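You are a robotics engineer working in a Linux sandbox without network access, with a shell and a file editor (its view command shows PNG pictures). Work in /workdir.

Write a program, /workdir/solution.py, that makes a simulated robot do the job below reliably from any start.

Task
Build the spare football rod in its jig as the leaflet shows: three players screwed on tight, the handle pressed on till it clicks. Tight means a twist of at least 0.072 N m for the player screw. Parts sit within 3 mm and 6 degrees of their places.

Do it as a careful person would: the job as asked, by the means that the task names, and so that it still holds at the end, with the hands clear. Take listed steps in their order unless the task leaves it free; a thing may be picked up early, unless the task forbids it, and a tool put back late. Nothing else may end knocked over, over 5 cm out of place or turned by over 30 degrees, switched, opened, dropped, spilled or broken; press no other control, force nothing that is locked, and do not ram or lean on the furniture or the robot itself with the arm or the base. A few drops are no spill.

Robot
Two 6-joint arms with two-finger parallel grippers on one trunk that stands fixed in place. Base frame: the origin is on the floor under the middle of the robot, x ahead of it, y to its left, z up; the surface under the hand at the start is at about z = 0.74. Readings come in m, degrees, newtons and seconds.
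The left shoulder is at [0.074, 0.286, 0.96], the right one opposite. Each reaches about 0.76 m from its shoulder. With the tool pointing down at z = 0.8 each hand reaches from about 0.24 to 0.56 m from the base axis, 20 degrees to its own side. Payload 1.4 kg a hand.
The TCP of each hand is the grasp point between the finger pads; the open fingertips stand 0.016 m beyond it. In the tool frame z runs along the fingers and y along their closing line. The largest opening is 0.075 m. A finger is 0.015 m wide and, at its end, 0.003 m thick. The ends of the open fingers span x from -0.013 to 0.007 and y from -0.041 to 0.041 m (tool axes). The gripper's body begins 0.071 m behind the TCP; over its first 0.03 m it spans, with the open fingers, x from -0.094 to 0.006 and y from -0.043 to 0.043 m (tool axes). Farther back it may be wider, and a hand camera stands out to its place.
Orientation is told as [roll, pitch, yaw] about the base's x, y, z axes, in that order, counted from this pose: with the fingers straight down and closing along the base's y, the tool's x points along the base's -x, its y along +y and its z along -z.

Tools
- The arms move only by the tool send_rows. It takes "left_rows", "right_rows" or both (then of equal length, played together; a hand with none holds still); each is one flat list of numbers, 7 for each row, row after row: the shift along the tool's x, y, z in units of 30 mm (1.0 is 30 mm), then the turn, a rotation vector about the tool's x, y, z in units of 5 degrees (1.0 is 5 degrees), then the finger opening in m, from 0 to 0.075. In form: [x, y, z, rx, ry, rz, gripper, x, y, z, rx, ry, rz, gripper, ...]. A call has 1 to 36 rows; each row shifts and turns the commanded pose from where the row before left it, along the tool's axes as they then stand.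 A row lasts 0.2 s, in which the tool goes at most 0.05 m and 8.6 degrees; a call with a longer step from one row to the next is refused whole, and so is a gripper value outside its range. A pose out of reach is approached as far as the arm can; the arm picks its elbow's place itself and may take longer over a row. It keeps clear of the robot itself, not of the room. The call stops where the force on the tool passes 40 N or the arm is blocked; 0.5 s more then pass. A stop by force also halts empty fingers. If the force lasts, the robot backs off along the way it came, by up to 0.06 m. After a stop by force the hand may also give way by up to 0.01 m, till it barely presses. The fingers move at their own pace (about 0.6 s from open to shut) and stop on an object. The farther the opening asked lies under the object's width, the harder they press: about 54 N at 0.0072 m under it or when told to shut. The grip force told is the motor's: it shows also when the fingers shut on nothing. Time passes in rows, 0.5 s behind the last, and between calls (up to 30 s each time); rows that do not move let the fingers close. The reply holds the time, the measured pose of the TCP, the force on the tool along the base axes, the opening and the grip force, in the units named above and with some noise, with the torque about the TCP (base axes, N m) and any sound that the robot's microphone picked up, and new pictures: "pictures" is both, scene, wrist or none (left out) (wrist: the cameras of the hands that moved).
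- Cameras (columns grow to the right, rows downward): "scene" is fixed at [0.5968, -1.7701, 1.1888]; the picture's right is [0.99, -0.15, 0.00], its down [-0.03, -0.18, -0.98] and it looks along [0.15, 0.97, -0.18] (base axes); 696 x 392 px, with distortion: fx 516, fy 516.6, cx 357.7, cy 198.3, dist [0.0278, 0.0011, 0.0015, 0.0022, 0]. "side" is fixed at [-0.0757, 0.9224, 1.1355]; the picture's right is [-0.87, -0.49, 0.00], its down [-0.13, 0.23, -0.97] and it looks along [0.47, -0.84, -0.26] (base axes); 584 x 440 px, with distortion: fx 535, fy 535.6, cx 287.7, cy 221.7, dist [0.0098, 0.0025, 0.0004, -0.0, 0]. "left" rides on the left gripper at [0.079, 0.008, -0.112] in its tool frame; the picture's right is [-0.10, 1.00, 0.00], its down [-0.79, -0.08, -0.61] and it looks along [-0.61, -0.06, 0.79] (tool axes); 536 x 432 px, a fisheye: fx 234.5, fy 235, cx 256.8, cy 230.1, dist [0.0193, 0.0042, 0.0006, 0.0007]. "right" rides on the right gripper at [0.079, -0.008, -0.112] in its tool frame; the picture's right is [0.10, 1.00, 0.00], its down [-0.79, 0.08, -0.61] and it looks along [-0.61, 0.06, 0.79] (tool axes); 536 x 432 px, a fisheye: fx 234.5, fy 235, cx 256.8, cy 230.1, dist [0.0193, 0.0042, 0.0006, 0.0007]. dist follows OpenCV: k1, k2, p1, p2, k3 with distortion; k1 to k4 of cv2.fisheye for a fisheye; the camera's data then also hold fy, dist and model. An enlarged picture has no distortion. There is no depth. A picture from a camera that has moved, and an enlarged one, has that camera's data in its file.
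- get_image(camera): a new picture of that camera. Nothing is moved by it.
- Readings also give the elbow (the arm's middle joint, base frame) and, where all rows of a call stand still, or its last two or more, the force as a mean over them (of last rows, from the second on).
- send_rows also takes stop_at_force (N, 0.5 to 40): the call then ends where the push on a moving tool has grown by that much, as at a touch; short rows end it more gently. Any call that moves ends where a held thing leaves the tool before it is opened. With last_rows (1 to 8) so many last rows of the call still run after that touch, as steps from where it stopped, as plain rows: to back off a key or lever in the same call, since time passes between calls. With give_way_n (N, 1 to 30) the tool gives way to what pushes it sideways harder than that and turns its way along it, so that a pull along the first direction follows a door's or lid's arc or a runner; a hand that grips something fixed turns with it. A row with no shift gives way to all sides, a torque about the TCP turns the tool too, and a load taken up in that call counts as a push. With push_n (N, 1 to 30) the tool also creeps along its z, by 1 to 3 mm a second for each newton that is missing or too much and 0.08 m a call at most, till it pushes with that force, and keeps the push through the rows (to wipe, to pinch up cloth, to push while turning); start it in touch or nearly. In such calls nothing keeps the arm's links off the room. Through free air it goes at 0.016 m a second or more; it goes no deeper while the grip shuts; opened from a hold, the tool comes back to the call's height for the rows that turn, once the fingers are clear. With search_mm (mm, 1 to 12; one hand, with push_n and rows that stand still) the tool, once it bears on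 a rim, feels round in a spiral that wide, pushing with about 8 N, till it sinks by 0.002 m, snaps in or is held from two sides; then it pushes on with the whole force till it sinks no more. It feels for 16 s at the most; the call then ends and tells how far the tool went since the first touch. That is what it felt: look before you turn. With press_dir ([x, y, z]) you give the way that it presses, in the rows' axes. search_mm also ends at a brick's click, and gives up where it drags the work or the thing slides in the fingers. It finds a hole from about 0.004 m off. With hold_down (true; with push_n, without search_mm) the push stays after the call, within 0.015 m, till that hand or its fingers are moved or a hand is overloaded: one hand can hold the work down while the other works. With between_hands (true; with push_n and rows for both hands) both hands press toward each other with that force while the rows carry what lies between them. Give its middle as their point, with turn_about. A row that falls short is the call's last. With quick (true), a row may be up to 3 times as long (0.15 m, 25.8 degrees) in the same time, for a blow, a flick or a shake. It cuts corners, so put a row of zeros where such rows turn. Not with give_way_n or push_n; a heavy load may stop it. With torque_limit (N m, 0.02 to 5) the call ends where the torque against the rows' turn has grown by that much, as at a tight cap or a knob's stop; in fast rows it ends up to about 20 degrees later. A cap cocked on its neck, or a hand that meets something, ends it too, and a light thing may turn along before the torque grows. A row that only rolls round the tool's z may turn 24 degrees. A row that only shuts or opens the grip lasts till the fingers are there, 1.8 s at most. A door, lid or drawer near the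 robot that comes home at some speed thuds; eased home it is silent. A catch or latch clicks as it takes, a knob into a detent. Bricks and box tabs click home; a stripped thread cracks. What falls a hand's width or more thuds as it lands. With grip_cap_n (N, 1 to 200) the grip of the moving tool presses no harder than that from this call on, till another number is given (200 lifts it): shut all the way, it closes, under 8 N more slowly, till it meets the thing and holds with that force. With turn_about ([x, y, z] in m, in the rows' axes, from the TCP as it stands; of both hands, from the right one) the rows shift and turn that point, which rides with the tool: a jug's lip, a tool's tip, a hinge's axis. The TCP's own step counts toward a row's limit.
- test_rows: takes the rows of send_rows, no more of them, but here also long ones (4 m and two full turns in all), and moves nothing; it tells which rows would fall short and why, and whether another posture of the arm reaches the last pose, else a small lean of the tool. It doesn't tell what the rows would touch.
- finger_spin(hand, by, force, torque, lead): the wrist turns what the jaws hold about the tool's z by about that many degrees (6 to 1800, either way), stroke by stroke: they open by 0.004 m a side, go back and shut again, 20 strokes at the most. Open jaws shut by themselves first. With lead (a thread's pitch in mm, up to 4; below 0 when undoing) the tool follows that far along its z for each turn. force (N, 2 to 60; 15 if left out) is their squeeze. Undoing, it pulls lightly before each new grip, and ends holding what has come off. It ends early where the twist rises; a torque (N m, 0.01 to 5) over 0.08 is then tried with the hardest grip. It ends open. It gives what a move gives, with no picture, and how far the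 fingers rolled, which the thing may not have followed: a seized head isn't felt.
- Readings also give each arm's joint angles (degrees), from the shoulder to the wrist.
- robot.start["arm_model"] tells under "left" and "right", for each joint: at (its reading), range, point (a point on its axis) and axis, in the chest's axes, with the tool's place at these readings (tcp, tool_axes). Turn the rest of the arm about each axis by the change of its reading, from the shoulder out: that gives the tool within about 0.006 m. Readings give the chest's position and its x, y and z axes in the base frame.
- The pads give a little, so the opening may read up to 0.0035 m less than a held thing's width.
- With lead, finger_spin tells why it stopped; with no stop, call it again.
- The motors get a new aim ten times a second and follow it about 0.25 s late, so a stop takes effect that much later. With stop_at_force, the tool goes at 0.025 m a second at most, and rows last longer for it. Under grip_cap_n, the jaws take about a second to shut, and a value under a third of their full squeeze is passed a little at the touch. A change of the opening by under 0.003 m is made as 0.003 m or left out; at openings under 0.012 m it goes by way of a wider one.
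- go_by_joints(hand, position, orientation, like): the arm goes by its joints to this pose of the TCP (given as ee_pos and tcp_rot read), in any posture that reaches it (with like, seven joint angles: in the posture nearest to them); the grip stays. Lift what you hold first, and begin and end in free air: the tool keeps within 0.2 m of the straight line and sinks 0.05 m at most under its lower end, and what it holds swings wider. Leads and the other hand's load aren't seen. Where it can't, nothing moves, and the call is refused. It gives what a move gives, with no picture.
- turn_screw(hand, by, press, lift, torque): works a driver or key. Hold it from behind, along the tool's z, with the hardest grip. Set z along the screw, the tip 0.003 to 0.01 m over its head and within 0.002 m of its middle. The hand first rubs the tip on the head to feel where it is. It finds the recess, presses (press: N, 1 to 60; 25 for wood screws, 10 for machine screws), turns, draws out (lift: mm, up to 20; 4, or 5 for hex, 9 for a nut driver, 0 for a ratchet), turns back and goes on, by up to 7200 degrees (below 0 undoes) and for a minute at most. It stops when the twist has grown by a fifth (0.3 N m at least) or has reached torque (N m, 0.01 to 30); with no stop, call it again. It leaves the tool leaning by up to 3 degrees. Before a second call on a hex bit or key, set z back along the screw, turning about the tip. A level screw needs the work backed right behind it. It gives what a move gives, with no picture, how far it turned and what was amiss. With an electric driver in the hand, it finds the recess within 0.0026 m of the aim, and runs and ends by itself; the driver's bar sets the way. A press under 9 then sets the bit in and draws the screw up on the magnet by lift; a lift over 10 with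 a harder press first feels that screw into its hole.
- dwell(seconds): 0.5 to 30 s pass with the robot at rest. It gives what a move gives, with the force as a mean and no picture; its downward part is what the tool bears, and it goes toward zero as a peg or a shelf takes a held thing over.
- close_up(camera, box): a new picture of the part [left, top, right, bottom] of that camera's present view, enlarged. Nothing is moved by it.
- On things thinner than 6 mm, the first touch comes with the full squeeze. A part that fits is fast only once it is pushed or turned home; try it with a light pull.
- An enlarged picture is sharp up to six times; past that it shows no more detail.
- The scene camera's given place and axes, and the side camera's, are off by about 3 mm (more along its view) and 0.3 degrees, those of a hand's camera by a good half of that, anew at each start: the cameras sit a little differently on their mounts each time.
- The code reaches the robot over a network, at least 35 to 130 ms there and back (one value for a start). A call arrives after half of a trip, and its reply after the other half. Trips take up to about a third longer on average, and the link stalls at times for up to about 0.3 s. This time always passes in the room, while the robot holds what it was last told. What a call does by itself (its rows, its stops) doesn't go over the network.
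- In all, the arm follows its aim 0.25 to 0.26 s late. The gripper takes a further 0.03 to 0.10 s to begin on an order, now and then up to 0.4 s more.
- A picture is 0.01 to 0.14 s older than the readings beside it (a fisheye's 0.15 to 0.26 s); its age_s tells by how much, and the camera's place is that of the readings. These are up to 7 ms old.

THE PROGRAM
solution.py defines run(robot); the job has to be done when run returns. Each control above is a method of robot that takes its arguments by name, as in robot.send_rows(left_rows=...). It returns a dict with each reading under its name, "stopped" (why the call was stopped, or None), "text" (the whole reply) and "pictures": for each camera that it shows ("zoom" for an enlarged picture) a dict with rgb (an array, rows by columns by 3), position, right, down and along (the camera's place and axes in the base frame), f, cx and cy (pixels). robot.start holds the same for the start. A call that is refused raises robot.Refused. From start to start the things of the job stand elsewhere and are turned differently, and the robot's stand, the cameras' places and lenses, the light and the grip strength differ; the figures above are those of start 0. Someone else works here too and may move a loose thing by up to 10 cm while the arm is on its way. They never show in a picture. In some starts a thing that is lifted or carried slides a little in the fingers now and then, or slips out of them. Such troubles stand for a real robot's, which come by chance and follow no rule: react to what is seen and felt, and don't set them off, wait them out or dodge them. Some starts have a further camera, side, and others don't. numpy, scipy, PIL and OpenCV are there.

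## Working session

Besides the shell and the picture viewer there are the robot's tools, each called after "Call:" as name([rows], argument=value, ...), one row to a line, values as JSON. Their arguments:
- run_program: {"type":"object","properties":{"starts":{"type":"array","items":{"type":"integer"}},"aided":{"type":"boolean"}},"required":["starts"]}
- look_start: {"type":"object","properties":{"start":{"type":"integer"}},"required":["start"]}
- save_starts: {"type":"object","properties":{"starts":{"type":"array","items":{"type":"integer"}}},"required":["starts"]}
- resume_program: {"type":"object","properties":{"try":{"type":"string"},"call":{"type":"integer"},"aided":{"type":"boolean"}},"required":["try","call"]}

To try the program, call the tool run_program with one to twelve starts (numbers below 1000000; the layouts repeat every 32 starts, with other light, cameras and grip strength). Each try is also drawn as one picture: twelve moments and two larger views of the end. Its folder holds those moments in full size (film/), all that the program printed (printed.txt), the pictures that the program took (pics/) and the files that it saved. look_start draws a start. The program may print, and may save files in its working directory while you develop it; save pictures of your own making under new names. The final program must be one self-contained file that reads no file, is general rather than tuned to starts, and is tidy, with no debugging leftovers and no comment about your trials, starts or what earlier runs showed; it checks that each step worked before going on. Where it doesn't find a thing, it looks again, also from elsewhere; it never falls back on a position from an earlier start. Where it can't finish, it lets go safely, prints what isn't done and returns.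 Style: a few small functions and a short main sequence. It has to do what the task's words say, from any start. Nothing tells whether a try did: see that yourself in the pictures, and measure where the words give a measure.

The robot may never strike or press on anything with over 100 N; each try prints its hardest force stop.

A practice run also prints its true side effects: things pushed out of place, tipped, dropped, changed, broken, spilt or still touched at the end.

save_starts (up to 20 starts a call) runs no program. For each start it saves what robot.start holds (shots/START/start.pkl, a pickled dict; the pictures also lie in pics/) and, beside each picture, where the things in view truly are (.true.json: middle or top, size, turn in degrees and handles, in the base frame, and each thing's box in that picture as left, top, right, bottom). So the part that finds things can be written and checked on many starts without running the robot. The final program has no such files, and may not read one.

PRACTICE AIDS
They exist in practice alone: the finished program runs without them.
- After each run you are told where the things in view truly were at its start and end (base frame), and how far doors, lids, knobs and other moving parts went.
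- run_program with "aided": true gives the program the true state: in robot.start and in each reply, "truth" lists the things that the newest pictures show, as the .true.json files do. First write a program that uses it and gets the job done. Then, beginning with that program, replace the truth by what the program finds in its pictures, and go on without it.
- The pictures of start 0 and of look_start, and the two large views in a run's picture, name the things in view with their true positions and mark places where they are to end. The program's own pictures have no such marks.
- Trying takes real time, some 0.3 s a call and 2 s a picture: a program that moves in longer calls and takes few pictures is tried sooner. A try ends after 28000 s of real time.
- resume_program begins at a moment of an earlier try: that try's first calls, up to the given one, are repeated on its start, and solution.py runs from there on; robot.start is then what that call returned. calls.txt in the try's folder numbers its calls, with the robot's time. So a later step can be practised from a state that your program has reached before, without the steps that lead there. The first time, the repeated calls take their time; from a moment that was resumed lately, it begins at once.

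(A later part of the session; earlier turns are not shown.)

```bash
cd /workdir && cat src/a_*.py src/b_*.py src/c_*.py
```

```text
"""Builds the spare football rod in its jig: back halves, rod, front halves, screws, handle.

Everything is placed in the jig's frame: the origin lies on the rod's line in the middle nest,
x points to the players' heads, y along the rod to the stop and z up. Lengths are in m and angles
in degrees, but shapes are written in mm. Parts are found by fitting their outlines to the hand
cameras' pictures; the jig's outline tells each arm where it truly is.
"""
import collections
import contextlib
import copy
import itertools
import time

import cv2
import numpy as np
from scipy.spatial.transform import Rotation

MM = 0.001
X, Y, Z = np.eye(3)
DOWN = np.diag([-1.0, 1.0, -1.0])
TABLE, BOARD = -44 * MM, -14 * MM
NEAR, FAR = np.array([-0.22, -0.63]), np.array([0.25, 0.53])
BOARD_NEAR, BOARD_FAR = np.array([-0.092, -0.235]), np.array([0.05, 0.29])
NESTS = (190 * MM, 0.0, -190 * MM)


class Trouble(Exception):
    """A step did not work."""


class OutOfReach(Trouble):
    """The arm cannot make a move, and has not begun it."""


# ---------------------------------------------------------------- geometry

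def unit(v):
    v = np.asarray(v, float)
    return v / np.maximum(np.linalg.norm(v, axis=-1, keepdims=True), 1e-12)


def pose(R=np.eye(3), p=(0, 0, 0)):
    T = np.zeros(np.broadcast_shapes(np.shape(R)[:-2], np.shape(p)[:-1]) + (4, 4))
    T[..., :3, :3], T[..., :3, 3], T[..., 3, 3] = R, p, 1
    return T


def shift(x=0, y=0, z=0):
    return pose(p=np.stack(np.broadcast_arrays(x, y, z), -1))


def turn(axis, degrees):
    angle = np.radians(degrees)[..., None, None]
    cross = np.cross(np.eye(3), axis)
    return pose(np.eye(3) + np.sin(angle) * cross + (1 - np.cos(angle)) * cross @ cross)


def inv(T):
    R = np.swapaxes(T[..., :3, :3], -1, -2)
    return pose(R, -(R @ T[..., :3, 3:])[..., 0])


def apply(T, points):
    return np.asarray(points) @ np.swapaxes(T[..., :3, :3], -1, -2) + (T[:3, 3] if T.ndim == 2 else T[..., None, :3, 3])


def twist(move):
    """The pose that a shift and a rotation vector (radians) give."""
    return pose(Rotation.from_rotvec(move[..., 3:]).as_matrix(), move[..., :3])


def untwist(T):
    return np.concatenate([T[..., :3, 3], Rotation.from_matrix(T[..., :3, :3]).as_rotvec()], -1)


def apart(A, B):
    """Distance and angle between two poses."""
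    move = untwist(inv(A) @ B)
    return np.linalg.norm(move[..., :3], axis=-1), np.degrees(np.linalg.norm(move[..., 3:], axis=-1))


def between(A, B, steps):
    """Poses along the straight way from A to B, without A."""
    return A @ twist(np.outer(np.arange(1, steps + 1) / steps, untwist(inv(A) @ B)))


def heading(T):
    return np.degrees(np.arctan2(T[..., 1, 0], T[..., 0, 0]))


def doubt(mm, degrees):
    """The covariance of a pose that is unsure by so much along and about its axes."""
    return np.diag(np.r_[np.ones(3) * mm * MM, np.radians(np.ones(3) * degrees)] ** 2)


def carried(T):
    """The matrix that retells a small move of a frame for the frame that lies at T in it."""
    R = T[:3, :3].T
    return np.block([[R, -R @ np.cross(np.eye(3), T[:3, 3])], [np.zeros((3, 3)), R]])


def round_about(point, radius):
    return np.asarray(point) + radius * np.array([X, -X, Y, -Y])


def upward(T):
    """The steepest way along the jaws' faces."""
    return unit(Z - T[..., 2:3, 1] * T[..., :3, 1])


def hand_at(tip, yaw=0, tilt=0, lean=0):
    """The tool's pose with its fingertips at `tip`; tilt leans it over its camera, lean along its jaws."""
    return pose(p=tip) @ turn(Z, yaw) @ turn(X, lean) @ turn(Y, -np.asarray(tilt)) @ pose(DOWN) @ shift(z=-TIP)


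# ---------------------------------------------------------------- kinematics

TIP = 16 * MM
SHOULDERS = {'left': (0.06, 0.3, 0.96), 'right': (0.06, -0.3, 0.96)}
UPPER, FORE, CRANK = 0.264, np.hypot(0.06, 0.245), np.arctan2(0.06, 0.245)
LINKS = ((Z, (0, 0, 0)), (Y, (0.02, 0, 0)), (Y, (0, 0, UPPER)), (Y, (-0.06, 0, 0.245)), (-X, (0, 0, 0.074)), (Z, (0, 0, 0)))
FLANGE = np.array([0.044, 0, 0.1663])
LIMITS = np.array([[-100, -30, 28, -84, -84, -115], [100, 110, 162, 85, 84, 115]])


def frames(q):
    """The frame of each joint and of the tool, from the shoulder."""
    chain = [np.eye(4)]
    for k, (axis, offset) in enumerate(LINKS):
        chain.append(chain[-1] @ pose(p=offset) @ turn(axis, q[..., k]))
    return chain[1:] + [chain[-1] @ pose(p=FLANGE)]


def forward(q):
    return frames(q)[-1]


def inverse(T):
    """Joint angles for a tool pose told from the shoulder; out of reach, the elbow comes out straight."""
    wrist = T[..., :3, 3] - T[..., :3, :3] @ FLANGE
    yaw = np.degrees(np.arctan2(wrist[..., 1], wrist[..., 0]))
    local = turn(Z, -yaw) @ T
    pitch = np.arctan2(local[..., 0, 2], local[..., 2, 2]) % (2 * np.pi)
    side = np.degrees(np.arcsin(np.clip(local[..., 1, 2], -1, 1)))
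    roll = heading(turn(X, side) @ turn(Y, -np.degrees(pitch)) @ local)
    out = np.hypot(wrist[..., 0], wrist[..., 1]) - 0.02 - 0.074 * np.sin(pitch)
    up = wrist[..., 2] - 0.074 * np.cos(pitch)
    bend = np.arccos(np.clip((out ** 2 + up ** 2 - UPPER ** 2 - FORE ** 2) / (2 * UPPER * FORE), -1, 1))
    shoulder = np.degrees(np.arctan2(out, up) - np.arctan2(FORE * np.sin(bend), UPPER + FORE * np.cos(bend)))
    elbow = np.degrees(bend + CRANK)
    return np.stack([yaw, shoulder, elbow, np.degrees(pitch) - shoulder - elbow, side, roll], -1)


def jacobian(q):
    """The tool's small moves, in its own axes, for a degree of each joint."""
    return untwist(inv(forward(q)) @ forward(q + 0.01 * np.eye(6))).T / 0.01


def spare(q):
    """How many degrees the joints keep from their limits; of a stretched arm, 2.2 mm of reach count as one."""
    reach = np.sqrt(UPPER ** 2 + FORE ** 2 + 2 * UPPER * FORE * np.cos(np.radians(q[..., 2]) - CRANK))
    return np.minimum(np.minimum(q - LIMITS[0], LIMITS[1] - q).min(-1), (0.5123 - reach) / 0.0022)


# ---------------------------------------------------------------- outlines and how they are fitted

ANY, DARK, LIGHT = (0, 0, 0), (-.58, -.58, -.58), (.58, .58, .58)
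BLUE, WARM, RED = (-.9, -.2, .5), (.7, 0, -.7), (.5, -.9, -.4)


class Shape:
    """A thing's edges and solid boxes. An edge point holds its place, its tangent, the normals of the two
    faces that meet there, the radius of their fillet and how the thing's colour differs from what lies behind."""

    def __init__(self, step=2.0):
        self.step, self.rows, self.solids, self.dark = step, np.zeros((0, 16)), [], []

    def add(self, points, tangent, n1, n2, radius, tone):
        columns = [points * MM, tangent, n1, n2, [radius * MM], tone]
        self.rows = np.vstack([self.rows, np.hstack([np.broadcast_to(c, (len(points), np.shape(c)[-1])) for c in columns])])

    def edge(self, a, b, n1, n2, radius=0, tone=ANY, step=None):
        a, b = np.array(a, float), np.array(b, float)
        n = max(1, int(np.linalg.norm(b - a) / (step or self.step) + 0.37))
        self.add(a + np.outer((np.arange(n) + 0.5) / n, b - a), unit(b - a), unit(n1), unit(n2), radius, tone)

    def solid(self, a, b, inset=0):
        self.solids.append(np.array([np.minimum(a, b) + inset, np.maximum(a, b) - inset]) * MM)

    def box(self, a, b, radius=0, tone=ANY, step=None):
        self.solid(a, b, 0.35 * radius)
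        if tone == DARK:
            self.dark.append(self.solids[-1])
        corner = np.array([np.minimum(a, b) + radius, np.maximum(a, b) - radius], float)
        for (j, k), sj, sk in itertools.product(((1, 2), (2, 0), (0, 1)), (0, 1), (0, 1)):
            ends = corner.copy()
            ends[:, j], ends[:, k] = corner[sj, j], corner[sk, k]
            self.edge(*ends, np.eye(3)[j] * (2 * sj - 1), np.eye(3)[k] * (2 * sk - 1), radius, tone, step)

    def ring(self, centre, radius, normal=Z, tone=ANY, n=16, hole=False):
        """The rim of a round face, or of a hole in a face."""
        u = unit(np.cross(normal, (0.3, 0.5, 0.7)))
        angle = np.arange(n)[:, None] * 2 * np.pi / n
        out = np.cos(angle) * u + np.sin(angle) * np.cross(normal, u)
        self.add(centre + radius * out, np.cross(normal, out), normal, unit(normal + 0.01 * out) if hole else out, 0, tone)

    def tube(self, a, b, radius, tone=ANY, step=None):
        u = unit(np.cross(np.subtract(b, a), (0.3, 0.5, 0.7)))
        v = np.cross(unit(np.subtract(b, a)), u)
        for n1, n2 in ((u, v), (v, -u), (-u, -v), (-v, u)):
            self.edge(a, b, n1, n2, radius, tone, step)


def project(lens, points):
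    """The pixels of points that are told in the camera's own axes."""
    off = np.maximum(np.linalg.norm(points[..., :2], axis=-1, keepdims=True), 1e-9)
    if lens.get('model') == 'fisheye':
        angle = np.arctan2(off, points[..., 2:])
        out = angle * np.polyval(np.r_[lens['dist'][::-1], 1], angle ** 2)
    else:
        out = off / np.maximum(points[..., 2:], MM)
    return points[..., :2] / off * out * (lens['f'], lens.get('fy', lens['f'])) + (lens['cx'], lens['cy'])


def sample(image, pixels):
    return cv2.remap(image, pixels.astype(np.float32), None, cv2.INTER_LINEAR, borderMode=cv2.BORDER_REPLICATE)


class View:
    """A picture, the pose `eye` of its camera, and the pixels that the hand leaves `free`."""

    def __init__(self, picture, eye):
        self.lens, self.eye, self.marks = picture, eye, None
        self.rgb = picture['rgb'].astype(np.float32)
        self.free = np.zeros(self.rgb.shape[:2], np.uint8)
        self.free[3:-3, 3:-3] = 1

    def project(self, points):
        return project(self.lens, (points - self.eye[:3, 3]) @ self.eye[:3, :3])

    def sees(self, pixels):
        rows, columns = self.free.shape
        return self.free[np.clip(pixels[..., 1], 0, rows - 1).astype(int), np.clip(pixels[..., 0], 0, columns - 1).astype(int)] > 0

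    def cover(self, points, margin):
        """Leaves out what the hull of these points hides."""
        hull = cv2.convexHull(np.clip(self.project(points), -3000, 3000).astype(np.int32))
        cv2.fillConvexPoly(self.free, hull, 0)
        cv2.polylines(self.free, [hull], True, 0, 2 * margin)

    def without(self, things, floor=TABLE):
        """A copy that also leaves out what these things cover; what makes up the floor itself covers nothing."""
        view = copy.copy(self)
        view.free = self.free.copy()
        for T, (low, high) in ((T, solid) for shape, T in things for solid in shape.solids):
            points = apply(T, grid(low - 3 * MM, high + 3 * MM, 0.05))
            ahead = apply(inv(self.eye), points)[:, 2] > 0.03
            if ahead.any() and points[:, 2].max() > floor + 4 * MM:
                view.cover(points[ahead], 1)
        return view

    def plan(self, low, high, z, step):
        """The level plane at z as seen from above: its points, their colours and which of them are in view."""
        x, y = np.meshgrid(np.arange(low[0], high[0], step), np.arange(low[1], high[1], step), indexing='ij')
        points = np.stack([x, y, np.full(x.shape, z)], -1)
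        pixels = self.project(points)
        return points, sample(self.rgb, pixels), self.sees(pixels)


def behind(points, eye, solids, inset):
    """Which of the points one of the boxes hides from the eye."""
    if not len(solids):
        return np.zeros(len(points), bool)
    t = (np.array(solids) + [[inset], [-inset]] - points[:, None, None]) / ((eye - points)[:, None, None] + 1e-12)
    near, far = t.min(2).max(2), t.max(2).min(2)
    return ((near < far) & (far > 0) & (near < 1)).any(1)


def outline(view, shape, T, others=()):
    """The edge points that show when the shape lies at T: place on the shape, pixel, outward normal, tone."""
    eye = apply(inv(T), view.eye[:3, 3])
    rows = shape.rows[view.sees(view.project(apply(T, shape.rows[:, :3])))]
    points, tangent, n1, n2, radius, tone = np.split(rows, [3, 6, 9, 12, 13], 1)
    ray = unit(eye - points)
    f1, f2 = (n1 * ray).sum(1), (n2 * ray).sum(1)
    rim, hole = f1 * f2 < 0, ((n1 * n2).sum(1) > 0.99) & (f1 > 0.15)
    crease = (np.minimum(f1, f2) > 0.12) & (radius[:, 0] == 0)
    out = unit(np.cross(tangent, ray))
    out *= np.sign((out * np.where(hole[:, None], n2 - n1, n1 + n2)).sum(1, keepdims=True) + 1e-15)
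    points = points + radius * out
    pixels = view.project(apply(T, points))
    normal = unit(view.project(apply(T, points + 0.1 * MM * tangent)) - pixels)[:, ::-1] * (1, -1)
    normal *= np.sign((normal * (view.project(apply(T, points + 0.1 * MM * out)) - pixels)).sum(1, keepdims=True))
    keep = (rim | hole | crease) & view.sees(pixels) & (np.abs((ray * tangent).sum(1)) < 0.96)
    keep[keep] = ~behind(points[keep], eye, shape.solids, 0.25 * MM)
    black = keep & (tone == DARK).all(1) & ~hole
    keep[black] = ~behind((points + 0.6 * MM * out)[black], (points - 0.03 * ray)[black], shape.dark, 0)
    for other, place in others:
        keep[keep] = ~behind(apply(inv(place) @ T, points[keep]), apply(inv(place), view.eye[:3, 3]), other.solids, -0.5 * MM)
    return points[keep], pixels[keep], normal[keep], (tone * (rim | hole)[:, None])[keep]


def motion(view, T, points, pixels):
    """How the points' pixels follow each of the six small moves of the shape."""
    return np.moveaxis(view.project(apply(T @ twist(np.eye(6) * 1e-5), points)) - pixels, 0, -1) / 1e-5


def contrast(step, tone):
    """How much a colour step, inside less outside, looks like the edge that is expected."""
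    return np.where(tone.any(-1), np.maximum((step * tone).sum(-1), 0), 0.7 * np.linalg.norm(step, axis=-1))


def search(view, shape, T, unsure, others=(), tries=1500):
    """Places a shape roughly: ever narrower random tries, scored on ever sharper copies of the picture."""
    rng = np.random.default_rng(0)
    seen = outline(view, shape, T, others)
    if len(seen[0]) < 10:
        return T
    pick = rng.permutation(len(seen[0]))[:160]
    points, pixels, normal, tone = (part[pick] for part in seen)
    spread = np.linalg.cholesky(unsure)
    follow = motion(view, T, points, pixels) @ spread
    width = np.sqrt((follow ** 2).sum((1, 2)).mean() / 2)
    moves = np.vstack([np.zeros(6), rng.normal(size=(tries, 6))])
    for shrink in (0.4, 0.2, 0.1, 0.05):
        blur = float(np.clip(width * shrink * 0.5, 1.2, 7))
        image = cv2.GaussianBlur(view.rgb, (0, 0), blur * 0.7)
        at = pixels + np.einsum('nij,mj->mni', follow, moves)
        strength = contrast(sample(image, at - blur * normal) - sample(image, at + blur * normal), tone)
        best = moves[np.argsort(0.003 * (moves ** 2).sum(1) - (strength / (strength + 40)).mean(1))[:15]]
        moves = np.vstack([best, best[rng.integers(15, size=tries // 2)] + rng.normal(size=(tries // 2, 6)) * shrink])
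    return T @ twist(spread @ best[0])


def peaks(view, pixels, normal, tone, reach):
    """The edges of the picture that lie across each outline point: their offsets and strengths (0 to 1)."""
    k = np.arange(-reach - 2, reach + 3)
    line = pixels[:, None] + k[:, None] * normal[:, None]
    colour = sum(sample(view.rgb, line + side * normal[:, None, ::-1] * (1, -1)) for side in (-1.5, 0, 1.5)) / 3
    step = contrast(colour[:, :-2] - colour[:, 2:], tone[:, None])
    before, here, after = step[:, :-2], step[:, 1:-1], step[:, 2:]
    top = (here >= before) & (here > after) & (here > 4)
    offset = k[2:-2] + 0.5 * (after - before) / np.maximum(2 * here - before - after, 1e-6)
    return top * offset, top * here / (here + 15) * np.sqrt(here / (here.max(1, keepdims=True) + 1e-6))


def fit(view, shape, T, unsure, others=(), rough=True):
    """Places a shape on the picture's edges. Gives its pose, the share of its outline that was found,
    and the information that the picture holds about the pose."""
    start, prior = T, np.linalg.inv(unsure)
    if rough:
        T = search(view, shape, T, unsure, others)
    for reach in (8, 5, 3):
        points, pixels, normal, tone = outline(view, shape, T, others)
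        if len(points) < 10:
            return start, 0.0, np.zeros((6, 6))
        follow = np.einsum('ni,nij->nj', normal, motion(view, T, points, pixels))
        offset, strength = peaks(view, pixels, normal, tone, reach)
        gone, move = untwist(inv(start) @ T), np.zeros(6)
        for width in np.geomspace(reach * 0.6, max(0.6, reach * 0.2), 6):
            weight = strength * np.exp(-0.5 * ((offset - (follow @ move)[:, None]) / width) ** 2)
            weight /= (weight.sum(1, keepdims=True) + 0.15) * max(1.0, width) ** 2
            information = follow.T * weight.sum(1) @ follow
            move = np.linalg.solve(information + prior, follow.T @ (weight * offset).sum(1) - prior @ gone)
        T = T @ twist(move)
    found = ((np.abs(offset - (follow @ move)[:, None]) < 1.3) & (strength > 0.25)).any(1)
    return T, found.mean(), information


# ---------------------------------------------------------------- the things' shapes

def jig_shape():
    shape = Shape(3)
    for y in np.array(NESTS) / MM:
        for side in (1, -1):
            shape.box((-21.9, y + side * 15.5, -14), (22.45, y + side * 20.4, -8.75), 0.9, DARK)
            shape.box((17.55, y + side * 11.4, -14), (22.45, y + side * 15.5, -8.75), 0.9, DARK)
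            shape.box((-76.55, y + side * 11.5, -14), (-62.15, y + side * 15.95, -2.75), 0.9, DARK)
        shape.box((-81.45, y - 15.95, -14), (-76.55, y + 15.95, -2.75), 0.9, DARK)
        shape.box((-76.55, y - 11, -14), (-58, y + 11, -8), 0.7, DARK)
    for y in (-222, 246):
        shape.solid((-93, y, -44), (50, y + 32, -32))
    shape.box((-92, -234.9, -32), (50, 289.9, -14), 1.6, ANY, 6)
    shape.box((-19.8, 270.8, -14), (20, 287.9, 13.8), 1.5, WARM)
    return shape


def half_shape(up):
    """A player's front (up = 1) or back (-1) half, from the rod's line on its parting face, head to x."""
    shape, top = Shape(), up * 14
    shape.box((-76, -10.9, 0), (-61.4, 10.9, up * 8), 0.2, DARK)
    shape.box((-61.4, -7.75, 0), (-37.1, 7.75, up * 6.6), 1.4, BLUE)
    shape.box((-37.1, -12.5, 0), (-22.2, 12.5, up * 10.5), 1.7, LIGHT)
    shape.solid((-22.2, -15, up * 8.2), (17, 15, top))
    shape.solid((17, -8, 0), (34, 8, up * 7))
    for x, out in ((-22.2, -X), (17, X)):
        groove = out[0] * 8.2
        shape.solid((x, -15, 0), (groove, 15, top))
        shape.edge((x, -15, 0), (x, 15, 0), out, -up * Z, 0, BLUE)
        shape.edge((x, -15, top), (x, 15, top), out, up * Z, 0, BLUE)
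        shape.edge((groove, -15, 0), (groove, 15, 0), -out, -up * Z)
        for side in (1, -1):
            shape.edge((x, side * 15, 0), (x, side * 15, top), out, side * Y, 0, BLUE)
            shape.edge((x, side * 15, 0), (groove, side * 15, 0), -up * Z, side * Y, 0, BLUE)
    for side in (1, -1):
        shape.edge((-22.2, side * 15, top), (17, side * 15, top), up * Z, side * Y, 0, BLUE)
    if up > 0:
        shape.ring((0, 0, 14), 2.7, Z, DARK, 16, hole=True)
        for x, out in ((-18.7, -X), (-13.4, X)):
            shape.edge((x, -14, 14), (x, 14, 14), Z, Z + 0.01 * out, 0, LIGHT, 1.5)
    else:
        shape.ring((0, 0, -7.7), 3.8, Z, WARM, 16, hole=True)
        shape.ring((26.1, 0, 0), 9.85, Z, ANY, 24)
    return shape


def handle_shape():
    """The handle, from its middle, with the bore to x."""
    shape = Shape(3)
    sides = turn(X, np.arange(-1, 8) * 45.0)[:, :3, 1]
    corners = turn(X, np.arange(9) * 45.0 - 22.5)[:, :3, 1] / np.cos(np.pi / 8)
    for before, side, a, b in zip(sides, sides[1:], corners, corners[1:]):
        shape.edge(15.6 * a - 45.9 * X, 15.6 * a + 48.1 * X, before, side, 0, WARM, 5)
        for out, length, radius in ((X, 48.1, 14.2), (-X, 45.9, 12)):
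            shape.edge(15.6 * a + length * out, 15.6 * b + length * out, side, side + out, 0, WARM)
            shape.edge(radius * a + 50 * out, radius * b + 50 * out, out, side + out, 0, WARM)
    shape.solid((-47, -15, -6.4), (47, 15, 6.4))
    shape.solid((-47, -10.9, -10.9), (47, 10.9, 10.9))
    shape.solid((-47, -6.4, -15), (47, 6.4, 15))
    return shape


def rod_shape():
    """The rod, from its middle hole, with the plain end to x. It mirrors the room: only its holes and its ring show well."""
    shape = Shape(1.5)
    shape.solid((-330, -7.4, -3), (270, 7.4, 3))
    shape.solid((-330, -5.6, -5.6), (270, 5.6, 5.6))
    shape.solid((-330, -3, -7.4), (270, 3, 7.4))
    shape.tube((-284.6, 0, 0), (-274.7, 0, 0), 8, RED)
    out = turn(X, np.arange(0, 360, 12.0))[:, :3, 1]
    for x, away in ((-284.6, -X), (-274.7, X)):
        shape.add(x * X + 8 * out, np.cross(X, out), out, unit(out + 0.01 * away), 0, RED)
    away = turn(Z, np.arange(0, 360, 15.0))[:, :3, 0]
    out = away * Y * 3 / 8 + np.sqrt(1 - (away[:, 1:2] * 3 / 8) ** 2) * Z
    for x in np.array(NESTS) / MM:
        shape.add(8 * out + (x + 3 * away) * X, unit(np.cross(out, away)), out, unit(out + 0.01 * away), 0, ANY)
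    return shape


def end_shape():
    """The end of the rod that stands out of the jig, in the jig's frame."""
    shape = Shape(2)
    shape.tube((0, -328.5, 0), (0, -240, 0), 8)
    shape.tube((0, -284.6, 0), (0, -274.7, 0), 8, RED, 0.7)
    shape.ring((0, -330, 0), 6.8, -Y, ANY, 48)
    out = turn(Y, np.arange(0, 360, 8.0))[:, :3, 0]
    for y, away in ((-284.6, -Y), (-274.7, Y)):
        shape.add(y * Y + 8 * out, np.cross(Y, out), out, unit(out + 0.01 * away), 0, RED)
    return shape


def rest_shape(shape):
    """Adds the rod's rest to a shape, in the frame of the rod that lies in it."""
    shape.box((-230, -16, -22), (170, 16, -18), 1.5, WARM, 4)
    for x, side in itertools.product((-230, 150), (1, -1)):
        shape.box((x, side * 8, -18), (x + 20, side * 16, 0.9), 0.5, WARM)
    return shape


def screw_shape():
    """A screw, from the top of its head, with the tip to x."""
    shape = Shape(1)
    shape.tube((1, 0, 0), (4, 0, 0), 4.45, ANY, 0.5)
    shape.tube((4.5, 0, 0), (30.3, 0, 0), 2.4, ANY, 0.7)
    for x, radius, normal in ((0, 3.4, -X), (4, 4.45, X), (31, 1.85, X)):
        shape.ring((x, 0, 0), radius, normal, ANY, 24)
    shape.solid((0.3, -3.3, -3.3), (3.9, 3.3, 3.3))
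    shape.solid((4, -1.8, -1.8), (30.8, 1.8, 1.8))
    return shape


def block_shape(*boxes, tone=WARM):
    shape = Shape(4)
    for low, high in boxes:
        shape.box(low, high, 0, tone)
    return shape


def tips_shape(opening):
    """The fingertips as the hand's own camera sees them."""
    shape = Shape(1)
    for side in (1, -1):
        y = side * opening / MM / 2
        shape.edge((6, y + side * 3, 14), (6, y + side * 6.5, -10), X, side * Y, 0, DARK)
        shape.edge((6, y + side * 0.5, 16), (6, y + side * 2.5, 16), X, Z, 0, DARK, 0.25)
        shape.edge((-8, y, 13), (-30, y, -9), -side * Y, Z - X, 0, DARK)
    return shape


JIG, BACK, FRONT, HANDLE, SCREW = jig_shape(), half_shape(-1), half_shape(1), handle_shape(), screw_shape()
ROD_HOME = turn(Z, 90)
ROD, ROD_END, ROD_REST, RESTING_ROD = rod_shape(), end_shape(), rest_shape(Shape()), rest_shape(rod_shape())
SCREW_BLOCK = block_shape(((-20, -50, -20), (20, 50, 0)))
TOOL_BLOCK = block_shape(((-52, -35, -70), (52, 35, 0)))
TOOL_BLOCK.solid((-23, -23, 0), (23, 23, 162))
SCREWDRIVER = block_shape(((-50, -17, -15), (55, 17, 17)), ((55, -7, -15), (160, 7, 4)))
LEAFLET = block_shape(*(((20 * k, -245, 0), (200, 245, 35 * k + 25)) for k in range(8)))
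UNSEEN = block_shape(((-300, -750, 0), (250, 650, 40)), ((230, -750, 0), (400, 650, 270)), ((0, -560, 0), (130, -400, 235)))
FINGER = np.array([(x, y, z) for z, back, thick in ((16, -6, 3), (-12, -34, 6.5), (-35, -63, 15), (-44, -94, 19), (-71, -94, 30))
                   for x in (6, back) for y in (0, thick)]) * MM
PALM = np.array(list(itertools.product((-94, 6), (-62, 62), (-71, -130)))) * MM
CAMERA = np.array([79, 0, -112]) * MM


def grid(low, high, step):
    """Points on the faces of a box."""
    points = np.array(list(itertools.product(*(np.linspace(a, b, int(np.ceil((b - a) / step)) + 1) for a, b in zip(low, high)))))
    return points[(np.isclose(points, low) | np.isclose(points, high)).any(1)]


def finger_skin(heights):
    back, thick = (np.interp(-np.array(heights) * MM, -FINGER[3::4, 2], FINGER[3::4, k]) for k in (0, 1))
    return np.array([(x, y, z * MM) for z, b, t in zip(heights, back, thick) for x in np.linspace(6 * MM, b, 4) for y in (0, t)])


BLADE, SHANK = finger_skin((16, 13, 10, 6, 2, -3, -8, -14)), finger_skin((-21, -28, -35, -40, -44, -55, -66))
WRIST = np.vstack([grid((-0.094, -0.048, -0.105), (0.006, 0.048, -0.071), 0.034), grid((-0.075, -0.03, -0.2), (-0.013, 0.03, -0.13), 0.035),
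                   CAMERA + grid((-0.012, -0.02, -0.012), (0.012, 0.02, 0.012), 0.024), CAMERA - (0.04, 0, 0)])
FOREARM, WRIST_MOTOR = grid((-0.095, -0.03, 0.07), (-0.025, 0.03, 0.28), 0.07), grid((-0.1, -0.033, 0.04), (0.03, 0.033, 0.11), 0.045)


def finger(side, opening, points=FINGER):
    return (points + opening / 2 * Y) * (1, side, 1)
```

```bash
cd /workdir && cat src/d_*.py src/e_*.py
```

```text
# ---------------------------------------------------------------- an arm

STICTION = np.array([0.28, 0.85, 0.5, 0.35, 0.45, 0.45])
PLAY = np.array([0.18, 0, 0, 0, 0, 0.2])
STIFFNESS = np.array([80, 80, 70, 20, 10, 10])
FLAT = np.array([1, 1, 0, 0, 0, 1])
SHAKE = np.array([0, 0, 0, 0, 1.5, 1.5])
DRIFT = doubt(1.0, 0.4)
STRIDE = np.array([1.5, 1.5, 1.5, 2.5, 2.5, 3.5])
BASE, OFFSET, SAG, MOUNT, REST = (slice(a, b) for a, b in ((0, 3), (3, 9), (9, 12), (12, 18), (18, 24)))


def camera_axes(picture):
    return Rotation.from_matrix(np.array([picture['right'], picture['down'], picture['along']]).T).as_matrix()


def yielding(q, load):
    """How far the joints yield when the tool exerts a load: a force, and the point on the tool where it acts."""
    force = load[0] @ forward(q)[:3, :3]
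    return np.degrees(np.degrees(np.r_[force, np.cross(load[1], force)] @ jacobian(q)) / STIFFNESS)


class Arm:
    """An arm with its camera. Its readings are off, so a Kalman filter, fed with views of the jig and the fingers,
    keeps an `error`: the shoulder's place, the joints' offsets and sag, the camera's seat, and a rest that drifts."""

    def __init__(self, robot, hand):
        self.robot, self.hand, self.opening, self.parked = robot, hand, 0.075, False
        self.side, self.heard = 1 if hand == 'left' else -1, ''
        self.held, self.hold, self.wide = None, np.eye(4), 0.075
        self.error = np.r_[np.subtract(SHOULDERS[hand], (0.5, 0.15, 0.74 - TABLE)), np.zeros(6), 0.15, 0.5, 0.8, np.zeros(12)]
        self.unsure = np.diag(np.r_[0.1, 0.1, 0.005, 1, 1, 1, 3, 3, 3, 0.3, 0.4, 0.4,
                                    np.diag(doubt((2, 2, 3), 0.35)) ** 0.5, np.diag(DRIFT) ** 0.5] ** 2)
        self.q, self.slack = None, np.zeros(6)
        self.read(robot.start)
        self.command, self.aim, self.load = forward(self.q), self.q, np.zeros((2, 3))
        self.lens = robot.start['pictures'][hand]
        self.seat = pose(self.told[:3, :3].T @ camera_axes(self.lens), CAMERA + self.side * 7.7 * MM * Y)

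    def call(self, control, **arguments):
        try:
            reply = getattr(self.robot, control)(**arguments)
        except self.robot.Refused as refusal:
            raise Trouble('the robot refused: %s' % refusal)
        self.heard += str(reply.get('heard') or '')
        return reply

    def read(self, reply):
        self.reply, self.width = reply, reply[self.hand + '_grip_width']
        R = Rotation.from_euler('xyz', reply[self.hand + '_tcp_rot'], degrees=True).as_matrix()
        self.told = pose(R @ DOWN, reply[self.hand + '_ee_pos'])
        q = inverse(pose(p=-np.array(SHOULDERS[self.hand])) @ self.told)
        if self.q is not None:
            self.slack = np.clip(self.slack - (q - self.q), -PLAY, PLAY)
            distance, angle = apart(forward(self.q), forward(q))
            keep = np.r_[np.ones(18), np.full(6, np.exp(-(distance + angle * 0.003) / 0.2))]
            self.error *= keep
            self.unsure *= np.outer(keep, keep)
            self.unsure[REST, REST] += DRIFT * (1 - keep[-1] ** 2) + doubt(0.2, 0.05)
        self.q = q
        self.carry()

    def carry(self):
        if self.held:
            self.held.T = self.tool @ self.hold

    def bend(self, q, error):
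        """What the joints' true angles have beyond their readings."""
        return error[..., OFFSET] + error[..., SAG] * np.sin(np.radians(q[..., 1:4].cumsum(-1))) @ np.eye(6)[1:4]

    def at(self, q, error=None):
        """Where the tool truly is at these readings."""
        error = self.error if error is None else error
        return pose(p=error[..., BASE]) @ forward(q + self.bend(q, error)) @ twist(error[..., REST])

    def joints(self, T):
        """The readings at which the tool truly is at T."""
        q = inverse(pose(p=-self.error[BASE]) @ T @ inv(twist(self.error[REST])))
        return q - self.bend(q - self.bend(q, self.error), self.error)

    @property
    def tool(self):
        return self.at(self.q + self.slack)

    def mount(self, error):
        return self.seat @ twist(error[..., MOUNT])

    def camera(self, error):
        return self.at(self.q + self.slack, error) @ self.mount(error)

    def effect(self, shown):
        """How a pose that depends on `error` follows each part of it."""
        return untwist(inv(shown(self.error)) @ shown(self.error + 1e-6 * np.eye(24))).T / 1e-6

    def doubt_of(self, T):
        """How unsure the arm is of where a thing that lies at T shows in its pictures."""
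        effect = self.effect(lambda error: inv(self.camera(error)) @ T)
        return effect @ self.unsure @ effect.T

    def learn(self, shown, seen, information):
        """Takes in the pose `seen` that a picture gives for what `shown` works out from the error."""
        noise = np.linalg.inv(information + np.linalg.inv(doubt(1000, 300))) + doubt(0.1, 0.05)
        before = self.error.copy()
        for _ in range(3):
            effect = self.effect(shown)
            gain = self.unsure @ effect.T @ np.linalg.inv(effect @ self.unsure @ effect.T + noise)
            self.error = before + gain @ (untwist(inv(shown(self.error)) @ seen) + effect @ (self.error - before))
        self.unsure -= gain @ effect @ self.unsure
        self.carry()

    def reaches(self, q):
        """Whether these readings keep within the joints' ranges and off the beam under the shoulders."""
        x, _, z = np.moveaxis(apply(forward(q), [(-0.044, 0, -0.06), CAMERA]), -1, 0)
        return (spare(q) > 0) & (np.hypot(x + 0.01, np.maximum(z + 0.182, 0)) > (0.205, 0.15)).all(-1)

    def rows(self, way):
        """The rows that lead the commanded pose through these poses. The robot rounds each; the next makes up for it."""
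        rows, command = [], self.command
        for goal in way:
            distance, angle = apart(command, goal)
            for T in between(command, goal, int(max(distance / 0.048, angle / 8.4)) + 1):
                move = untwist(inv(command) @ T)
                move = np.r_[move[:3].round(4), np.radians(np.degrees(move[3:]).round(2))]
                command = command @ twist(move)
                rows.append((np.r_[move[:3] / 0.03, np.degrees(move[3:]) / 5, self.opening], command))
        return rows

    def send(self, aims, opening=None, load=None, **options):
        """Commands joint angles, one after the other, ahead by as much as the joints yield to the load, which changes evenly."""
        self.opening = self.opening if opening is None else opening
        aims = np.atleast_2d(aims)
        loads = np.linspace(self.load, self.load if load is None else load, len(aims) + 1)[1:]
        rows = self.rows(forward(aims + [yielding(*both) for both in zip(aims, loads)]))
        if spare(aims).min() < min(-2.5, spare(self.aim) - 1):
            raise OutOfReach('a pose is out of reach')
        for first in range(0, len(rows), 36):
            numbers, commands = map(np.array, zip(*rows[first:first + 36]))
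            order = {self.hand + '_rows': numbers.ravel().tolist()}
            if apart(self.command, commands)[0].max() > 0.03 and 'fall short' in self.call('test_rows', **order)['text']:
                raise OutOfReach('the arm cannot go that way')
            self.read(self.call('send_rows', **order, **options))
            self.command, self.load = commands[-1], loads[-1]
            self.aim = aims[-1] if first + 36 >= len(rows) else self.q
            if self.reply['stopped']:
                reason = self.reply['stopped']
                self.relax()
                raise Trouble('the arm was stopped: %s' % reason)
            if self.held and self.width < 2 * MM:
                raise Trouble('it slipped out of the hand')

    def relax(self):
        """Commands the very pose that is read."""
        self.command, self.aim, self.load = forward(self.q), self.q, np.zeros((2, 3))
        self.read(self.call('go_by_joints', hand=self.hand, position=self.reply[self.hand + '_ee_pos'],
                            orientation=self.reply[self.hand + '_tcp_rot']))

    def follow(self, way, **options):
        """Goes through these readings, each joint commanded ahead by as much as it sticks."""
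        aims, lead, rest = [], np.clip(self.aim - self.q, -STICTION, STICTION), self.q + self.slack
        for q in way:
            moving = np.abs(q - rest) > 0.1
            lead = np.where(moving, np.sign(q - rest) * (0.9 * STICTION + PLAY), lead)
            rest = np.where(moving, q, rest)
            aims.append(q + lead)
        self.send(aims, **options)

    def glide(self, T, step=0.012):
        """Goes straight to T."""
        distance, angle = apart(self.tool, T)
        self.follow(self.joints(between(self.tool, T, int(max(distance / step, angle / 5)) + 1)))

    def rise(self, way, step=0.012):
        """Takes the tool up; where it cannot go straight, the shoulder lifts it."""
        try:
            self.glide(pose(p=way) @ self.tool, step)
        except OutOfReach:
            self.follow(self.q - np.outer(np.arange(1, 6), np.eye(6)[1]))

    def peck(self, goal, hold, back):
        """Backs off and comes afresh, always in the same manner, so that the frame at `hold` on the tool misses the goal
        by much the same each time; gives that miss. The first joint is too coarse for small steps: the wrist stands in."""
        q, top = (self.joints(pose(p=step) @ goal @ inv(hold)) for step in (0 * back, back))
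        lead = np.where(np.abs(q - top) > 0.3, 0.8 * np.sign(q - top) * STICTION, -0.17 * SHAKE)
        gap = self.q[0] + self.slack[0] - q[0]
        if abs(gap) < 0.35 and lead[0] == 0:
            follow = carried(hold) @ jacobian(q) * np.array([[1], [1], [1], [0.02], [0.02], [0.05]])
            step = np.r_[self.aim[0] - q[0], -gap * np.linalg.lstsq(follow[:, 1:], follow[:, 0], rcond=None)[0]]
        else:
            step = np.eye(6)[0] * -np.sign(gap) * (lead[0] == 0) * (0.8 * STICTION + PLAY)
        way = [top - lead + SHAKE] * 2 + [top - lead] * 2 + list(np.linspace(top, q, 5)[1:] + lead)
        self.send(way + step)
        return untwist(inv(goal) @ self.tool @ hold)

    def land(self, T, tolerance, touch=False):
        """Brings the tool to T, within the tolerance if a few tries do it; with `touch`, its fingertips feel for the table there."""
        tip, miss = pose(T[:3, :3].T, TIP * Z), np.zeros(6)
        learnt = FLAT if touch else np.ones(6)
        for gain in (0.7, 0.5, 0.4, 0.3, 0.3, 0.3):
            miss += gain * learnt * (self.peck(T @ tip @ twist(-miss) @ shift(z=-5 * MM * touch), tip, 20 * MM * upward(T)) - miss)
            if np.linalg.norm((untwist(inv(T @ tip) @ self.tool @ tip) * learnt)[:3]) < tolerance:
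                break

    def grip(self, opening):
        self.send([self.aim] * 3, opening)

    def look(self, points=None, margin=12):
        """The camera's whole picture, or an enlarged one of these points."""
        time.sleep(0.25)
        if points is None:
            picture = self.call('get_image', camera=self.hand)['pictures'][self.hand]
        else:
            size = np.array(self.lens['rgb'].shape[1::-1])
            pixels = np.clip(project(self.lens, apply(inv(self.camera(self.error)), points)), 0, size)
            half = np.clip(np.ptp(pixels, axis=0).max() / 2 + margin, 40, 150)
            middle = np.clip((pixels.min(0) + pixels.max(0)) / 2, half * 0.8, size - half * 0.8)
            box = np.clip([middle - half, middle + half], 0, size).astype(int).ravel().tolist()
            picture = self.call('close_up', camera=self.hand, box=box)['pictures']['zoom']
        aside = pose((self.told @ self.seat)[:3, :3].T @ camera_axes(picture))
        view = View(picture, self.camera(self.error) @ aside)
        view.aside, margin = aside, int(picture['f'] / 90) + 1
        for side, k in itertools.product((1, -1), (0, 4, 8, 12)):
            view.cover(apply(self.tool, finger(side, self.width)[k:k + 8]), margin)
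        view.cover(apply(self.tool, PALM), margin)
        return view

    def fix(self, view, others=(), shape=JIG, guess=np.eye(4), unsure=None):
        """Finds the jig in the view and learns from it where the tool is; says whether that worked."""
        unsure = 2 * self.doubt_of(np.eye(4)) if unsure is None else unsure
        if len(outline(view, shape, guess, others)[0]) < 35:
            return False
        seen, share, information = fit(view, shape, guess, unsure, others)
        note('fix', view, Thing(shape, guess), seen, share)
        if share < 0.55:
            return False
        self.learn(lambda error: inv(self.camera(error)), inv(self.camera(self.error)) @ seen, information / 4)
        view.eye = self.camera(self.error) @ view.aside
        return True

    def find_fingers(self):
        """Learns from the open fingertips how the camera truly sits on the hand."""
        view = self.look(apply(self.tool, [(0, side * 0.045, z) for side in (1, -1) for z in (TIP, -0.02)]))
        view.free[3:-3, 3:-3] = 1
        seen, share, information = fit(view, tips_shape(self.width), self.tool, doubt(2, 0.3))
        if share > 0.6:
            self.learn(lambda error: inv(self.mount(error)), inv(self.camera(self.error)) @ seen, information / 16)
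        return share > 0.6


# ---------------------------------------------------------------- the bench and the ways over it

ABOVE, LEFT, RIGHT, NEARSIDE = (0, -15), (-70, 20), (70, 20), (0, 25)


class Thing:
    def __init__(self, shape, T):
        self.shape, self.T, self.placed, self.troubles, self.shunned = shape, T, False, 0, []

    def __iter__(self):
        return iter((self.shape, self.T))

    def boxes(self):
        return [apply(self.T, list(itertools.product(*solid.T))) for solid in self.shape.solids]

    def skin(self):
        return np.vstack([grid(*solid, 0.012) for solid in self.shape.solids])


class Relief:
    """How high things stand over each mm of the table, with three widths of margin."""
    CORNER, SIZE = np.array([-0.45, -0.85]), np.array([900, 1700])

    def __init__(self, things):
        top = np.full(self.SIZE, TABLE - 1.5 * MM, np.float32)
        for box in sorted((box for thing in things for box in thing.boxes()), key=lambda box: box[:, 2].max()):
            cv2.fillConvexPoly(top, cv2.convexHull(self.cell(box)[:, ::-1].astype(np.int32)), box[:, 2].max())
        self.tight, self.easy, self.wide = (cv2.dilate(top, np.ones((n, n), np.uint8)) for n in (2, 7, 25))
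        self.wide += 6 * MM

    def cell(self, points):
        return np.clip((points[..., :2] - self.CORNER) / MM + 0.5, 0, self.SIZE - 1).astype(int)

    def room(self, heights, points):
        """How far each set of points stays above the things."""
        cell = self.cell(points)
        return (points[..., 2] - heights[cell[..., 0], cell[..., 1]]).min(-1)

    def admits(self, arm, q, opening, heights, load=None, margin=0):
        """Whether the arm is in reach and clear at each of these readings; the fingertips and their load keep over `heights`."""
        fine = arm.reaches(q)
        tool, chain = arm.at(q[fine]), frames(q[fine] + arm.error[OFFSET])
        opening, margin = (np.broadcast_to(value, fine.shape)[fine] for value in (opening, margin))
        over_shanks = self.easy if heights is self.tight else self.wide
        parts = [(over, finger(side, opening[:, None, None], part)) for over, part in ((heights, BLADE), (over_shanks, SHANK)) for side in (1, -1)]
        parts += [(self.wide, WRIST)] + ([] if load is None else [(heights, load)])
        room = [self.room(over, apply(tool, part)) for over, part in parts]
        room += [self.room(self.wide, apply(link, part) + arm.error[BASE]) for link, part in zip(chain[2:], (FOREARM, WRIST_MOTOR))]
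        fine[fine] = np.min(room, 0) > margin
        return fine


class Bench:
    """The two arms and all that is known to be on the table."""

    def __init__(self, robot):
        self.arms = [Arm(robot, 'left'), Arm(robot, 'right')]
        self.things, self.doubtful, self.done, self.busy, self.surveys = [], [], set(), None, 0
        self.sides, self.rng = [ABOVE, RIGHT, LEFT, NEARSIDE], np.random.default_rng(0)
        self.jig, self.unseen = self.add(JIG, np.eye(4)), self.add(UNSEEN, shift(z=TABLE))

    def add(self, shape, T):
        self.things.append(Thing(shape, T))
        return self.things[-1]

    def all(self, shape):
        return [thing for thing in self.things if thing.shape is shape]

    def loose(self, shape):
        return [thing for thing in self.all(shape) if not thing.placed]

    def lacks(self, shape):
        return len(self.all(shape)) < (3 if shape in (BACK, FRONT, SCREW) else 1)

    def but(self, *skip):
        return [thing for thing in self.things if thing not in skip]

    def travel(self, arm, *goals):
        """Takes the arm to the first of these readings to which there is a clear way; the other arm makes room."""
        for other in self.arms:
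            if other is not arm and not other.parked:
                self.park(other)
        self.route(arm, goals)
        arm.parked = False

    def park(self, arm):
        self.route(arm, [np.array([55 * arm.side, 0, 105, 75, 0, 0.0])])
        arm.parked = True

    def route(self, arm, goals):
        relief, up = Relief(self.but(arm.held)), np.array([0, -1, 0, 0.5, 0, 0])
        load = apply(arm.hold, arm.held.skin()) if arm.held else None
        for goal, size in itertools.product(goals, (0, 2, 4, 7, 11, 16, 24, 34)):
            detours = size * (up + 0.45 * self.rng.normal(size=(24, 2, 6)) * (np.arange(24) > 0)[:, None, None])
            for detour in detours[:1 if size == 0 else None]:
                corners = [arm.q, *(detour + [arm.q, goal]), goal]
                way = np.vstack([np.linspace(a, b, int(np.abs((b - a) / STRIDE).max()) + 2)[1:] for a, b in zip(corners, corners[1:])])
                out = np.minimum(*(apart(forward(way), forward(q))[0] for q in (arm.q, goal)))
                middle, margin = out > 0.02, np.clip(0.4 * (out - 0.03), 0, 0.022)
                if (relief.admits(arm, way[middle], arm.width, relief.wide, load, margin[middle]).all()
                        and relief.admits(arm, way[:-1][~middle[:-1]][1:], arm.width, relief.tight, load).all()):
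                    with contextlib.suppress(OutOfReach):
                        return arm.follow(np.vstack([way[1:-1:2], goal]))
                    break
        raise Trouble('no clear way was found')

    def fix(self, arm, view):
        return arm.fix(view, self.but(self.jig, self.unseen))

    def look_at(self, point, distance, radius, side=ABOVE, arms=None):
        """An enlarged view round a point, from as near as an arm gets to that `side`: the hand's yaw and tilt."""
        relief, best = Relief(self.things), []
        for farther, arm in itertools.product((0, 0.05, 0.11), arms or self.arms):
            bearing = np.degrees(np.arctan2(*(point - arm.error[BASE])[1::-1]))
            yaw, tilt = (a.ravel() for a in np.meshgrid(np.arange(-90, 91, 15.0), np.arange(-20, 51, 5.0)))
            hands = hand_at(np.zeros(3), bearing + yaw, tilt)
            sight = apply(hands, CAMERA + np.linspace(0, distance + farther, 60)[:, None] * unit((-0.27, 0, 1)))
            hands, sight = pose(p=point - sight[:, -1]) @ hands, sight + point - sight[:, -1:]
            q = arm.joints(hands)
            cost = np.abs(tilt - side[1]) + 0.15 * np.abs(yaw - side[0]) + 8 * arm.parked + 500 * farther
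            hidden = relief.room(relief.wide - 6 * MM, np.where(sight[..., 2:] > point[2] + 0.018, sight, sight[:, :1]))
            cost += np.clip(-hidden / MM * 3, 0, 30) + 1000 * ~(relief.admits(arm, q, arm.width, relief.wide) & (spare(q) > 4))
            best.append((cost.min(), q[np.argsort(cost)[:min(8, np.sum(cost < 1000))]], arm))
        cost, q, arm = min(best, key=lambda b: b[0])
        if cost > 1000:
            raise Trouble('no arm can look there')
        self.travel(arm, *q)
        view = arm.look(round_about(point, radius))
        self.fix(arm, view)
        return view
```

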